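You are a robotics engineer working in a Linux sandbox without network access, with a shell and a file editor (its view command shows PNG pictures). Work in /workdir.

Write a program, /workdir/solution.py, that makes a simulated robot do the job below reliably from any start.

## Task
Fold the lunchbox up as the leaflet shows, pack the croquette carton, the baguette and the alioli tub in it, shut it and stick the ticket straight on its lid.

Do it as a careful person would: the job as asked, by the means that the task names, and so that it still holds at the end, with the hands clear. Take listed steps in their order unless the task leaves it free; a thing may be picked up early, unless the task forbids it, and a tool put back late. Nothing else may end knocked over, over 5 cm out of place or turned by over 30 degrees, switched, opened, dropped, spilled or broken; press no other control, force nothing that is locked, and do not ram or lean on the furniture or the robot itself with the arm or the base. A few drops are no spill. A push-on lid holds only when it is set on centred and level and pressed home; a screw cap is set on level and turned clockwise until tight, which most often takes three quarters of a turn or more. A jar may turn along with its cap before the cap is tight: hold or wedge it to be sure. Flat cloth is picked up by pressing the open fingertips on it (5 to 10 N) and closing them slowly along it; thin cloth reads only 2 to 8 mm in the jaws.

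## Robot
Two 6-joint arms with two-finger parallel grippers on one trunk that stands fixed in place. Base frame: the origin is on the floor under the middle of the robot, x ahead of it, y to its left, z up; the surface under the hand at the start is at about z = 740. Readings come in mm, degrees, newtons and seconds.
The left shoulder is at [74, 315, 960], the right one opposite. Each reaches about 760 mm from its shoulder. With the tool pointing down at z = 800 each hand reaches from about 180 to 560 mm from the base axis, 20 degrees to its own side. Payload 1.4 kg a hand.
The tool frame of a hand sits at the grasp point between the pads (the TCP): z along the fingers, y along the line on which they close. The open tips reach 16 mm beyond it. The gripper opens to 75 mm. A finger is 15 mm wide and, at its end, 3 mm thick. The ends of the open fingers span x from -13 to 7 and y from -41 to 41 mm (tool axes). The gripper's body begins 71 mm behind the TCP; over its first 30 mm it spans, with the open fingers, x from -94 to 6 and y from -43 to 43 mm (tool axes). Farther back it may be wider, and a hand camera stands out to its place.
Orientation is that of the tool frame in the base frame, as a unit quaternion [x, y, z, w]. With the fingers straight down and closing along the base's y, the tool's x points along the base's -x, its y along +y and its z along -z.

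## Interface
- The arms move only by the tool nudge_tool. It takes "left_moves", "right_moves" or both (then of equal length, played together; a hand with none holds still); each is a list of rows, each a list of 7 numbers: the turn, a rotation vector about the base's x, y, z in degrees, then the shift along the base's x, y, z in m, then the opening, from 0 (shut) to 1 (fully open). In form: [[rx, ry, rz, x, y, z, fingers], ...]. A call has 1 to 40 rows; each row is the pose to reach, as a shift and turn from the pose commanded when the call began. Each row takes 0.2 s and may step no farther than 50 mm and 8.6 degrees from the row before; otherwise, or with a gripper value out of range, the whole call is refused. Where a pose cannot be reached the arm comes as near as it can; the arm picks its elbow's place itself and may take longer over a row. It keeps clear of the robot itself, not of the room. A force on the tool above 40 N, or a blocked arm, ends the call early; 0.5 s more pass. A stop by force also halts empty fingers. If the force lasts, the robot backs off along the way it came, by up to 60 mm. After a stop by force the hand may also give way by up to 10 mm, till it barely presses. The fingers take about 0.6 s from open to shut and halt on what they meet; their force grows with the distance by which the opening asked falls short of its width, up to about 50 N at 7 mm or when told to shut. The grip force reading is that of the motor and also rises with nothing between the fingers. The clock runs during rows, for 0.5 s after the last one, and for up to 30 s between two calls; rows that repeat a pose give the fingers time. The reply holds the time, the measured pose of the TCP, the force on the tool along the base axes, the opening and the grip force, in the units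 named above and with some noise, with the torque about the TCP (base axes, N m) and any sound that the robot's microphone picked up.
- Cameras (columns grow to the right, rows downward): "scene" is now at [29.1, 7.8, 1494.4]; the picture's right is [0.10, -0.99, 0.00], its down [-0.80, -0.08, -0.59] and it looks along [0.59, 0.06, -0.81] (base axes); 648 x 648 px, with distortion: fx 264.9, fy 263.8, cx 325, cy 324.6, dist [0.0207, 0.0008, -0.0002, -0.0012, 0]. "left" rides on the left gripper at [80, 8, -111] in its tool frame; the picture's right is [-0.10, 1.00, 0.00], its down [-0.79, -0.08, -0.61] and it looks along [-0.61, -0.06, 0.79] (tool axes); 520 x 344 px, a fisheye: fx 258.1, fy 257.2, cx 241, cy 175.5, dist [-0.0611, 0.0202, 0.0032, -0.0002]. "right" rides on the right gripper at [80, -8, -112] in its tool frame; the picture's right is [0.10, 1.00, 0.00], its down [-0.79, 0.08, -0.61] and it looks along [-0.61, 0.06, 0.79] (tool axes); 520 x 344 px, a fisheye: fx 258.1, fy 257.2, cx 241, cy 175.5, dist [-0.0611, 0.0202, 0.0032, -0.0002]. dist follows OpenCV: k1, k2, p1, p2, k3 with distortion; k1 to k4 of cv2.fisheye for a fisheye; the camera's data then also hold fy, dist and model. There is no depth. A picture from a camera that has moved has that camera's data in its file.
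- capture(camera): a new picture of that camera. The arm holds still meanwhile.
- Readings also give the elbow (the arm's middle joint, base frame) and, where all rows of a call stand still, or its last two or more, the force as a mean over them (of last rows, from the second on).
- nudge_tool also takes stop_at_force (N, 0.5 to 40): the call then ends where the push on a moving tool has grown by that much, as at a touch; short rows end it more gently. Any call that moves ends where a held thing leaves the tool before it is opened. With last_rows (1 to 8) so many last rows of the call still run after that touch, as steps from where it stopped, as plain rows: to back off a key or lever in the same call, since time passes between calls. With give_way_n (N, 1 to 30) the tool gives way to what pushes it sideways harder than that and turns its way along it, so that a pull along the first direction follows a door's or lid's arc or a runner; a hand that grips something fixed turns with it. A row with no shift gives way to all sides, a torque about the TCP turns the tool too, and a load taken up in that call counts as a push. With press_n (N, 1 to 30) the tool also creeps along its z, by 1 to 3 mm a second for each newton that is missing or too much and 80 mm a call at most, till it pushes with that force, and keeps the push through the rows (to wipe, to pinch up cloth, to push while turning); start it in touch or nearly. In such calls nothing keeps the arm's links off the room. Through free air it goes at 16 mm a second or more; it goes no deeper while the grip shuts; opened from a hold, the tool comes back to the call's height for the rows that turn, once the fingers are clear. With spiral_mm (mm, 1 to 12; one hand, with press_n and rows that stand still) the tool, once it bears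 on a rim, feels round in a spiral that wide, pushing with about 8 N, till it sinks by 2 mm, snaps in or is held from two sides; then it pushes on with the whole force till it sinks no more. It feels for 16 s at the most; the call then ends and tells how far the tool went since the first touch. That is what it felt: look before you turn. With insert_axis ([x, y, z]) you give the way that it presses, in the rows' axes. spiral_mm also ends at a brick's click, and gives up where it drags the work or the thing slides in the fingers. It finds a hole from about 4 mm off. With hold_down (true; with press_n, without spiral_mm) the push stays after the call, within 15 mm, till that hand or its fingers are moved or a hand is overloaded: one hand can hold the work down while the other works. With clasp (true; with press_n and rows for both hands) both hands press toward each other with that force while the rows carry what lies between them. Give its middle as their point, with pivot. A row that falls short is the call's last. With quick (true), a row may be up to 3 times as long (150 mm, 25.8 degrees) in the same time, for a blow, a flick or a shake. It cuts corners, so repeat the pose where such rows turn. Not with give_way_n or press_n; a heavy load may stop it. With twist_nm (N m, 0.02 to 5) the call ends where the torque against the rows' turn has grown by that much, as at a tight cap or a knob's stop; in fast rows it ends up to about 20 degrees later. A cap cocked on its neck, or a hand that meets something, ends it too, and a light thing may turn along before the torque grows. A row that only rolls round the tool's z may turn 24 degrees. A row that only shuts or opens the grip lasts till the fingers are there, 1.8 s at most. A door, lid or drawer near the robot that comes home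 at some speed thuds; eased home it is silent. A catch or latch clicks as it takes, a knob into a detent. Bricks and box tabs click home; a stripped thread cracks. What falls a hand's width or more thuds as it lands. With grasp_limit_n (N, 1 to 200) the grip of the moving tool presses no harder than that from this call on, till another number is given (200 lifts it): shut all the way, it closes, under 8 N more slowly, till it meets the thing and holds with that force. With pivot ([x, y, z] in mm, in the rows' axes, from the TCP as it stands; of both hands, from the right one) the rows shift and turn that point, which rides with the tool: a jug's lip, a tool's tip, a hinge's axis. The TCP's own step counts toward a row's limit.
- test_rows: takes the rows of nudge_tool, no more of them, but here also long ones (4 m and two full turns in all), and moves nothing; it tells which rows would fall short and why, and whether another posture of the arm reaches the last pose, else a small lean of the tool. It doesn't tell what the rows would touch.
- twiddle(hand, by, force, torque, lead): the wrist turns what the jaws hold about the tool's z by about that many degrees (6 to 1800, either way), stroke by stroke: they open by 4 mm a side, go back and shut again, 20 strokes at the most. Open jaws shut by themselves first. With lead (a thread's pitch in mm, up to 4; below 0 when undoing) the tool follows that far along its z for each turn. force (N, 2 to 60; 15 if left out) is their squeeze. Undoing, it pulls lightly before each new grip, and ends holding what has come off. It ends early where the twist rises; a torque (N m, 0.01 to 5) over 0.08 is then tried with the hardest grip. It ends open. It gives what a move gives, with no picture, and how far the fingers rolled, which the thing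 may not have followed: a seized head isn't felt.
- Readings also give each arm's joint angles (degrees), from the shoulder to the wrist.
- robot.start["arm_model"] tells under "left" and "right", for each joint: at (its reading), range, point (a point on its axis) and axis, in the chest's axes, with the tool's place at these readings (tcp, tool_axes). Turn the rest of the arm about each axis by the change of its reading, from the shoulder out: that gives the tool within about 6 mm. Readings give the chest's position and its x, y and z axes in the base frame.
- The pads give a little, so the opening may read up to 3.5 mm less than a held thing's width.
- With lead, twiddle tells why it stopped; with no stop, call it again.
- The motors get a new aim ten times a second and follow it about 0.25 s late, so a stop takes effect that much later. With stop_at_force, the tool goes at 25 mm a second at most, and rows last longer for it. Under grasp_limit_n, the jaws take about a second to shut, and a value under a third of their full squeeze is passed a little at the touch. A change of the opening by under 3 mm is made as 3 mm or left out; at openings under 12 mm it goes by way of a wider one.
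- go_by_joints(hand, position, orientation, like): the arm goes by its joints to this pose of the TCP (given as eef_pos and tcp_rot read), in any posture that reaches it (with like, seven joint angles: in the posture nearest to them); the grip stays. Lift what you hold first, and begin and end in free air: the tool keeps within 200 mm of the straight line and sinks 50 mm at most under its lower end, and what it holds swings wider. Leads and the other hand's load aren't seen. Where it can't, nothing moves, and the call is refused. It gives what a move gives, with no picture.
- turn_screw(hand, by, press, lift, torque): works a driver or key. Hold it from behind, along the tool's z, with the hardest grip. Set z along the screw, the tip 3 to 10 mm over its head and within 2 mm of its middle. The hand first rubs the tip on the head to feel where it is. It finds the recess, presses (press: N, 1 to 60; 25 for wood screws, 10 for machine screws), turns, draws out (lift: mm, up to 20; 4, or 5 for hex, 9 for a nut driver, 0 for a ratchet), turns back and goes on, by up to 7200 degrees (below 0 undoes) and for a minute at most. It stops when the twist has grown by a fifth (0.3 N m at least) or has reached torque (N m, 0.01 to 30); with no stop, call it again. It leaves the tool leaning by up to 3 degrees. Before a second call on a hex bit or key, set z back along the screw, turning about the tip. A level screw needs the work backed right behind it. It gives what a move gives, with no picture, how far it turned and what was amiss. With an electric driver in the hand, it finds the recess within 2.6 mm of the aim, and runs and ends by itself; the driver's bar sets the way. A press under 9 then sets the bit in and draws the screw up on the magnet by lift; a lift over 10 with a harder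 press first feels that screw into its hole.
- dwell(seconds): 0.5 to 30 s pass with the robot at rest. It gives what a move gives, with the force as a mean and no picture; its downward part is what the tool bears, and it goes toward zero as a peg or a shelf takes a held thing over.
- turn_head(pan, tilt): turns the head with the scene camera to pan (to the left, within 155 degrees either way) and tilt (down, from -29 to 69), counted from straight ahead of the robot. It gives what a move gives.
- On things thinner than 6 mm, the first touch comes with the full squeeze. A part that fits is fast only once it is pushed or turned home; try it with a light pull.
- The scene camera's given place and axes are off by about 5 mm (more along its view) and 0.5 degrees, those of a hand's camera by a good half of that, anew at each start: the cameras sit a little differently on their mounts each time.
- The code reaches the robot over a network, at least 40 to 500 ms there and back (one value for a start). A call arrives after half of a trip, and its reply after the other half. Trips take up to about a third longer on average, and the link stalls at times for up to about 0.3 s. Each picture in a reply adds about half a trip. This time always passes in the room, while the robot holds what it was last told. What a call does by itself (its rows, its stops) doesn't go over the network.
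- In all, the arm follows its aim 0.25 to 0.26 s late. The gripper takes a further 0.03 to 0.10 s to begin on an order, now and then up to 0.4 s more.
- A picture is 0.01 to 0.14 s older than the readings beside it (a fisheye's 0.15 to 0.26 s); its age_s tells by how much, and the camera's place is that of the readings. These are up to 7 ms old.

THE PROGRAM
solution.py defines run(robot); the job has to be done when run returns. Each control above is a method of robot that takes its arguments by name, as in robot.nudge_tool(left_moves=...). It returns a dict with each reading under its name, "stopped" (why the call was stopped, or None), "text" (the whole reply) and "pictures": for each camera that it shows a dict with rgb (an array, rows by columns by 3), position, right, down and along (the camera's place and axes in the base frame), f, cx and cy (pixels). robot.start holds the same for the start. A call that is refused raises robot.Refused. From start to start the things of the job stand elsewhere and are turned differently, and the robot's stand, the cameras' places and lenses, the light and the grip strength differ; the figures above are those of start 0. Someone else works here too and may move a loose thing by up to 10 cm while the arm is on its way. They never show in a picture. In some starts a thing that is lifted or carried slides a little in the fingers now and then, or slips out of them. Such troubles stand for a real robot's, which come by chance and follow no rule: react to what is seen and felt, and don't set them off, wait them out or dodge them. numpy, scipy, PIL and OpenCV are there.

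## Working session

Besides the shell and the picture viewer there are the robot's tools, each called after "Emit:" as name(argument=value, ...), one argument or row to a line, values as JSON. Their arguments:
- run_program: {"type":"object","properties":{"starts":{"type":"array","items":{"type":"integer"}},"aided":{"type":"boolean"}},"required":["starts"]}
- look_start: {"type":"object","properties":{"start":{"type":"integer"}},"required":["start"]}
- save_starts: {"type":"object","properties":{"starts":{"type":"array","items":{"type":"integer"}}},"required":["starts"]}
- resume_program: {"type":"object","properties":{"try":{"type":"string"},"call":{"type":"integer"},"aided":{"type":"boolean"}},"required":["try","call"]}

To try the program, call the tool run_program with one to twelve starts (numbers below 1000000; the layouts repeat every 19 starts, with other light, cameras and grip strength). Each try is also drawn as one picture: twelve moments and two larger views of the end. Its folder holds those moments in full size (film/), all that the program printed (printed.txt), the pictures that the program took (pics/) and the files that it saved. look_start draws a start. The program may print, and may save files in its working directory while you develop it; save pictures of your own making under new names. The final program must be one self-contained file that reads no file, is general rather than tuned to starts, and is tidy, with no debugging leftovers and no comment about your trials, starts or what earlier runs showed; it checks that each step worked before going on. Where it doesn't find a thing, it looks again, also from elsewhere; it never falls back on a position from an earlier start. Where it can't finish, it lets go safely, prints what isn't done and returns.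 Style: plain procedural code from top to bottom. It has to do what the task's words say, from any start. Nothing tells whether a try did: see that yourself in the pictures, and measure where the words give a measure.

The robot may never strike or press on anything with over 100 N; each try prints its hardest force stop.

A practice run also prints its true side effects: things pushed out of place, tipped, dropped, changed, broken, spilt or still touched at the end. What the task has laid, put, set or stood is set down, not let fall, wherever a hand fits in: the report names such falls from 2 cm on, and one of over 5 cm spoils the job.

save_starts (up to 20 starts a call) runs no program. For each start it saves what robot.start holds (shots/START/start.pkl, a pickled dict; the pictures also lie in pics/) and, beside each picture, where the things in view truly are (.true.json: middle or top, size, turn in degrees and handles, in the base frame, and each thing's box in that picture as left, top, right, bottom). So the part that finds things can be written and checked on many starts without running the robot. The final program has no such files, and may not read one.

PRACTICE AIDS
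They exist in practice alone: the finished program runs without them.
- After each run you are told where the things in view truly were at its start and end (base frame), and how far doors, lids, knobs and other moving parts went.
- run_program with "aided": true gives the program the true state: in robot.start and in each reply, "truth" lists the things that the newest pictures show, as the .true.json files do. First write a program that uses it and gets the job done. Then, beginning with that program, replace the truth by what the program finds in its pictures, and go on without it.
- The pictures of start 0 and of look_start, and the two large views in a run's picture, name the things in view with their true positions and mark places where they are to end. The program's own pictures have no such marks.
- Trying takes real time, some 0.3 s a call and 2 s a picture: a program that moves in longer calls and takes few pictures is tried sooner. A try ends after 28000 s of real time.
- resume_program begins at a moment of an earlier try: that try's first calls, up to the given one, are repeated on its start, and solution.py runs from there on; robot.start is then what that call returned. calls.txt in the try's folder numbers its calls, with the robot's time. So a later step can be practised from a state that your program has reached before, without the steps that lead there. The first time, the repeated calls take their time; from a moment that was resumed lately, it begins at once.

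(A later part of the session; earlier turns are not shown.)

```bash
cd /workdir && ls && wc -l *.py
```

```text
boxm.py
build.py
cal5.py
core.py
dbg.py
dry.py
e1.py
e2.py
lib0.py
lid.py
model.py
pack.py
pics
runs
shots
solution.py
start0
steps.py
tmp
    25 boxm.py
     8 build.py
     1 cal5.py
   241 core.py
    62 dbg.py
   103 dry.py
    23 e1.py
    26 e2.py
   100 lib0.py
   115 lid.py
    55 model.py
   133 pack.py
   969 solution.py
   495 steps.py
  2356 total
```

```bash
cd /workdir && cat core.py model.py
```

```text
import numpy as np
import cv2
from scipy.spatial.transform import Rotation
from scipy.optimize import least_squares
from scipy.ndimage import map_coordinates

HANDS = ("left", "right")
JOINTS = [0, 1, 3, 4, 5, 6]
STIFFNESS = np.array([80.0, 80.0, 80.0, 10.0, 10.0, 10.0])
FRICTION = np.array([0.4, -0.11, -0.1, 0.25, 0.64, 0.64])
FRICTION_GROWTH = np.array([0.0, 0.00343, 0.00373, 0.0091, 0.0032, 0.0])
SAG = np.array([0.0, 0.13, 0.15, 0.0, 0.0, 0.0])
TIP = np.array([1.0, 0.0, 16.0])
DOWN = np.diag([-1.0, 1.0, -1.0])
S = {}


def vec(*v):
    return np.array(v, float)


def unit(v):
    v = np.asarray(v, float)
    return v / np.linalg.norm(v)


def rot(v):
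    return cv2.Rodrigues(np.radians(np.asarray(v, float)))[0]


def rotvec(R):
    return np.degrees(Rotation.from_matrix(R).as_rotvec())


def cross(a, b):
    return np.stack([a[..., 1] * b[..., 2] - a[..., 2] * b[..., 1], a[..., 2] * b[..., 0] - a[..., 0] * b[..., 2],
                     a[..., 0] * b[..., 1] - a[..., 1] * b[..., 0]], -1)


def frame(z, x):
    z = unit(z)
    x = unit(np.asarray(x, float) - z * np.dot(x, z))
    return np.c_[x, np.cross(z, x), z]


def setup(robot):
    start = robot.start
    S.update(robot=robot, last=start)
    chest = np.array(start["chest position"])
    for hand in HANDS:
        m = start["arm_model"][hand]
        axes = np.array(m["axis"])[JOINTS]
        S[hand] = dict(at=np.array(m["at"])[JOINTS], limits=np.array(m["range"])[JOINTS],
                       points=np.array(m["point"])[JOINTS] + [0, 0, round(chest[2])],
                       axes=axes / np.linalg.norm(axes, axis=1)[:, None],
                       tcp=np.array(m["tcp"]) + [0, 0, round(chest[2])],
                       tool=Rotation.from_matrix(np.array(m["tool_axes"]).T).as_matrix(),
                       cal=np.zeros(18), grip=min(1.0, start[hand + "_finger_gap"] / 75))
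        read_joints(hand)
        S[hand].update(aim=S[hand]["q"].copy(), goal=S[hand]["q"].copy(), force=np.zeros(6))


def chain(hand, q):
    arm = S[hand]
    R, t, points, axes = np.eye(3), np.zeros(3), np.empty((6, 3)), np.empty((6, 3))
    for i in range(6):
        points[i], axes[i] = R @ arm["points"][i] + t, R @ arm["axes"][i]
        R = R @ rot(arm["axes"][i] * (q[i] - arm["at"][i]))
        t = points[i] - R @ arm["points"][i]
    return R @ arm["tcp"] + t, R @ arm["tool"], points, axes


def true_chain(hand, q, cal=None):
    cal = S[hand]["cal"] if cal is None else cal
    p, R, points, axes = chain(hand, q + cal[:6])
    B = rot(cal[12:15])
    t = points[0] + cal[15:18] - B @ points[0]
    return B @ (p + R @ TIP) + t, B @ R, points @ B.T + t, axes @ B.T


def solve(hand, p, R, q, model=true_chain):
    limits = S[hand]["limits"]
    q = q.copy()
    for _ in range(50):
        now, Rnow, points, axes = model(hand, q)
        e = np.r_[p - now, 150 * cv2.Rodrigues(R @ Rnow.T)[0].ravel()]
        if e @ e < 4e-4:
            break
        Jm = np.r_[cross(axes, now - points).T, 150 * axes.T]
        dq = np.degrees(np.linalg.solve(Jm.T @ Jm + 30 * np.eye(6), Jm.T @ e))
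        q = np.clip(q + dq * min(1, 15 / np.abs(dq).max()), limits[:, 0] + 2, limits[:, 1] - 2)
    return q, np.linalg.norm(e)


def read_joints(hand):
    r = S["last"]
    q = np.array(r[hand + "_joint angles"])[JOINTS]
    p = np.array(r[hand + "_eef_pos"])
    _, R, _, _ = chain(hand, q)
    S[hand]["q"] = solve(hand, p, R, q, chain)[0]


def tip_pose(hand):
    return true_chain(hand, S[hand]["q"])[:2]


def goal_pose(hand):
    return true_chain(hand, S[hand]["goal"])[:2]


def take(reply):
    S["last"] = reply
    for hand in HANDS:
        read_joints(hand)
    for line in reply["text"].split("\n"):
        if line.startswith("heard"):
            S["clicks"] = S.get("clicks", 0) + line.count("click")
        if not line.startswith(("time", "left_", "right_", "chest", "head", "left joints", "right joints", "stops so")):
            print("   >>", reply["time"], line)
    return reply


def send(aims, **options):
    """aims: for each hand a list of (joint aim, opening), one for each row."""
    count = max(len(a) for a in aims.values())
    aims = {h: a + a[-1:] * (count - len(a)) for h, a in aims.items()}
    poses = {h: [chain(h, S[h]["aim"])[:2]] for h in aims}
    rows = []
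    for i in range(count):
        before = {h: rows[-1][h][0] if rows else S[h]["aim"] for h in aims}
        need = 1
        for h in aims:
            (p0, R0), (p1, R1) = poses[h][-1], chain(h, aims[h][i][0])[:2]
            need = max(need, np.linalg.norm(p1 - p0) / 46, np.linalg.norm(rotvec(R1 @ R0.T)) / 8.2)
            poses[h].append((p1, R1))
        need = int(np.ceil(need))
        for k in range(1, need + 1):
            rows.append({h: (before[h] + (aims[h][i][0] - before[h]) * k / need, aims[h][i][1]) for h in aims})
    for first in range(0, len(rows), 40):
        part, moves = rows[first:first + 40], {}
        for h in aims:
            p0, R0 = chain(h, S[h]["aim"])[:2]
            moves[h + "_moves"] = []
            for row in part:
                p, R = chain(h, row[h][0])[:2]
                moves[h + "_moves"].append([*map(float, rotvec(R @ R0.T)), *map(float, (p - p0) / 1000), float(row[h][1])])
        reply = take(S["robot"].nudge_tool(**moves, **options))
        for h in aims:
            S[h]["aim"], S[h]["grip"] = part[-1][h]
        S.setdefault("log", []).append(({h: [r[h][0] for r in part] for h in aims}, {h: S[h]["q"] for h in HANDS}, reply["time"]))
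        if reply["stopped"] or "out of reach" in reply["text"]:
            for h in HANDS if reply["stopped"] else aims:
                S[h].update(aim=S[h]["q"].copy(), goal=S[h]["q"].copy(), force=np.zeros(6))
            return False
    return True


def way(p=None, R=None, grip=None, force=None, speed=150.0, rows=1, lever=0.0, torque=None):
    return dict(p=p, R=R, grip=grip, force=force, speed=speed, rows=rows, lever=lever, torque=torque)


def trace(hand, ways):
    arm = S[hand]
    q, grip, force = arm["goal"], arm["grip"], arm["force"]
    p, R = goal_pose(hand)
    out = []
    for w in ways:
        p1 = p if w["p"] is None else np.asarray(w["p"], float)
        R1 = R if w["R"] is None else w["R"]
        grip1 = grip if w["grip"] is None else w["grip"]
        force1 = np.zeros(3) if w["force"] is None else np.asarray(w["force"], float)
        force1 = np.r_[force1, np.cross(w["lever"] * R1[:, 1], force1) + (0 if w["torque"] is None else 1000 * np.asarray(w["torque"], float))]
        turn = rotvec(R1 @ R.T)
        n = int(np.ceil(max(w["rows"], np.linalg.norm(p1 - p) / (0.2 * w["speed"]), np.linalg.norm(turn) / min(6.5, 2 + 0.04 * w["speed"]))))
        for k in np.arange(1, n + 1) / n:
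            q, miss = solve(hand, p + (p1 - p) * k, rot(turn * k) @ R, q)
            if miss > 3:
                S["misses"] = S.get("misses", 0) + 1
                if S["misses"] < 6:
                    print("MISS", hand, round(miss), (p + (p1 - p) * k).round(), q.round())
                if miss > 12 and not S.get("dry"):
                    raise RuntimeError("out of reach")
            out.append((q, grip1, force + (force1 - force) * k))
        p, R, grip, force = p1, R1, grip1, force1
    return out


def push_offset(hand, q, force):
    p, _, points, axes = true_chain(hand, q)
    return np.degrees((cross(axes, p - points) @ force[:3] + axes @ force[3:]) / 1000 / STIFFNESS)


def dead_band(hand, q):
    """How far each joint's aim has to lead before the joint moves; it grows with the weight that the joint bears."""
    _, R, points, axes = chain(hand, q)
    arms = points[4] - points
    arms[4] = points[5] + 100 * R[:, 2] - points[4]
    return FRICTION + FRICTION_GROWTH * np.abs(cross(axes, arms)[:, 2])


def compensate(hand, steps):
    arm = S[hand]
    at, aims = arm["q"].copy(), []
    for q, grip, force in steps:
        push, band = push_offset(hand, q, force), dead_band(hand, q)
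        side = np.clip((q - at) / 0.06, -1, 1)
        side = np.where(np.abs(push) > 0.5 * band, np.where(np.abs(q - at) > 0.15, side, np.sign(push)), side)
        aims.append((np.clip(q + push + side * band - SAG, arm["limits"][:, 0] + 0.5, arm["limits"][:, 1] - 0.5), grip))
        at = q
    return aims


def move(left=None, right=None, **options):
    steps = {h: trace(h, w) for h, w in zip(HANDS, (left, right)) if w}
    ok = send({**S.pop("braced", {}), **{h: compensate(h, s) for h, s in steps.items()}}, **options)
    if ok:
        for h, s in steps.items():
            S[h]["goal"], _, S[h]["force"] = s[-1]
    return ok


def settle(*hands, tolerance=1.0, tries=4):
    for _ in range(tries):
        aims = {}
        for h in hands:
            arm = S[h]
            if np.linalg.norm(tip_pose(h)[0] - goal_pose(h)[0]) > tolerance:
                e = arm["goal"] - arm["q"]
                lead = arm["aim"] - arm["q"]
                loaded, band = np.sign(lead) == np.sign(e), dead_band(h, arm["q"])
                aim = np.where(loaded & (np.abs(lead) > 0.6 * band), arm["aim"] + e, arm["goal"] + 0.9 * np.sign(e) * band - SAG)
                aims[h] = [(np.where(np.abs(e) > 0.07, aim, arm["q"] + 0.5 * lead), arm["grip"])]
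        if not aims:
            return
        send(aims)


def picture(camera):
    reply = S["robot"].capture(camera=camera)
    S["truth"] = reply.get("truth")
    return reply["pictures"][camera]


TABLE = 740.0
PANELS = {}


def add_panel(name, parent, hinge, axis, outline):
    PANELS[name] = dict(parent=parent, hinge=vec(*hinge, 1.5), axis=vec(*axis, 0), outline=np.array([(u, v, 1.5) for u, v in outline]))


def mirrored(half):
    return [(u, -v) for u, v in half[::-1]]


def both_halves(half):
    return half + mirrored(half)


add_panel("base", None, (0, 0), (1, 0), both_halves([(-61.5, 103.2), (61.5, 103.2)]))
add_panel("front", "base", (-61.5, 0), (0, 1), both_halves([(-113.5, 0.01), (-116.5, 7.5), (-124.5, 11), (-124.5, 99.8), (-61.5, 99.8)]))
add_panel("back", "base", (61.5, 0), (0, -1), both_halves([(61.5, 99.8), (124.5, 99.8)]))
add_panel("lid", "back", (124.5, 0), (0, -1), both_halves([(124.5, 91.7), (244.5, 91.7)]))
add_panel("tuck", "lid", (244.5, 0), (0, -1), both_halves([(244.5, 86), (281, 86), (291, 83.3), (298.3, 76), (301, 66)]))
for side, hand in ((1, "left"), (-1, "right")):
    for name, parent, hinge, outline in (
            ("front ear", "front", 99.8, [(-123.5, 99.8), (-121.5, 134), (-108, 156.5), (-69, 156.5), (-65, 152.5), (-65, 99.8)]),
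            ("back ear", "back", 99.8, [(65, 99.8), (65, 152.5), (69, 156.5), (108, 156.5), (121.5, 134), (123.5, 99.8)]),
            ("outer", "base", 103.2, [(-63, 103.2), (-63, 166.3), (63, 166.3), (63, 103.2)]),
            ("top", hand + " outer", 166.3, [(-60, 166.3), (-60, 173.1), (60, 173.1), (60, 166.3)]),
            ("inner", hand + " top", 173.1, [(-59, 173.1), (-56.5, 234.3), (56.5, 234.3), (59, 173.1)]),
            ("wing", "lid", 91.7, [(127, 91.7), (131, 105), (141, 119), (157, 132), (179, 144.7), (220, 144.7), (238, 91.7)])):
        add_panel(hand + " " + name, parent, (0, side * hinge), (side, 0), outline if side > 0 else mirrored(outline))


def panel_frames(folds):
    frames = {"base": (np.eye(3), np.zeros(3))}
    for name, panel in PANELS.items():
        if panel["parent"]:
            R0, t0 = frames[panel["parent"]]
            R = rot(panel["axis"] * folds.get(name, 0.0))
            frames[name] = (R0 @ R, t0 + R0 @ (panel["hinge"] - R @ panel["hinge"]))
    return frames


def at(u, v, z):
    return S["box"][0] + S["box"][1] @ vec(u, v, z)


def along(*direction):
    return S["box"][1] @ vec(*direction)


def held(camera, swing=0.0, tilt=0.0):
    """The tool over the box: camera toward that azimuth, swung toward the camera, tilted toward a finger."""
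    return S["box"][1] @ rot([0, 0, camera - 180]) @ rot([tilt, 0, 0]) @ rot([0, -swing, 0]) @ DOWN
```

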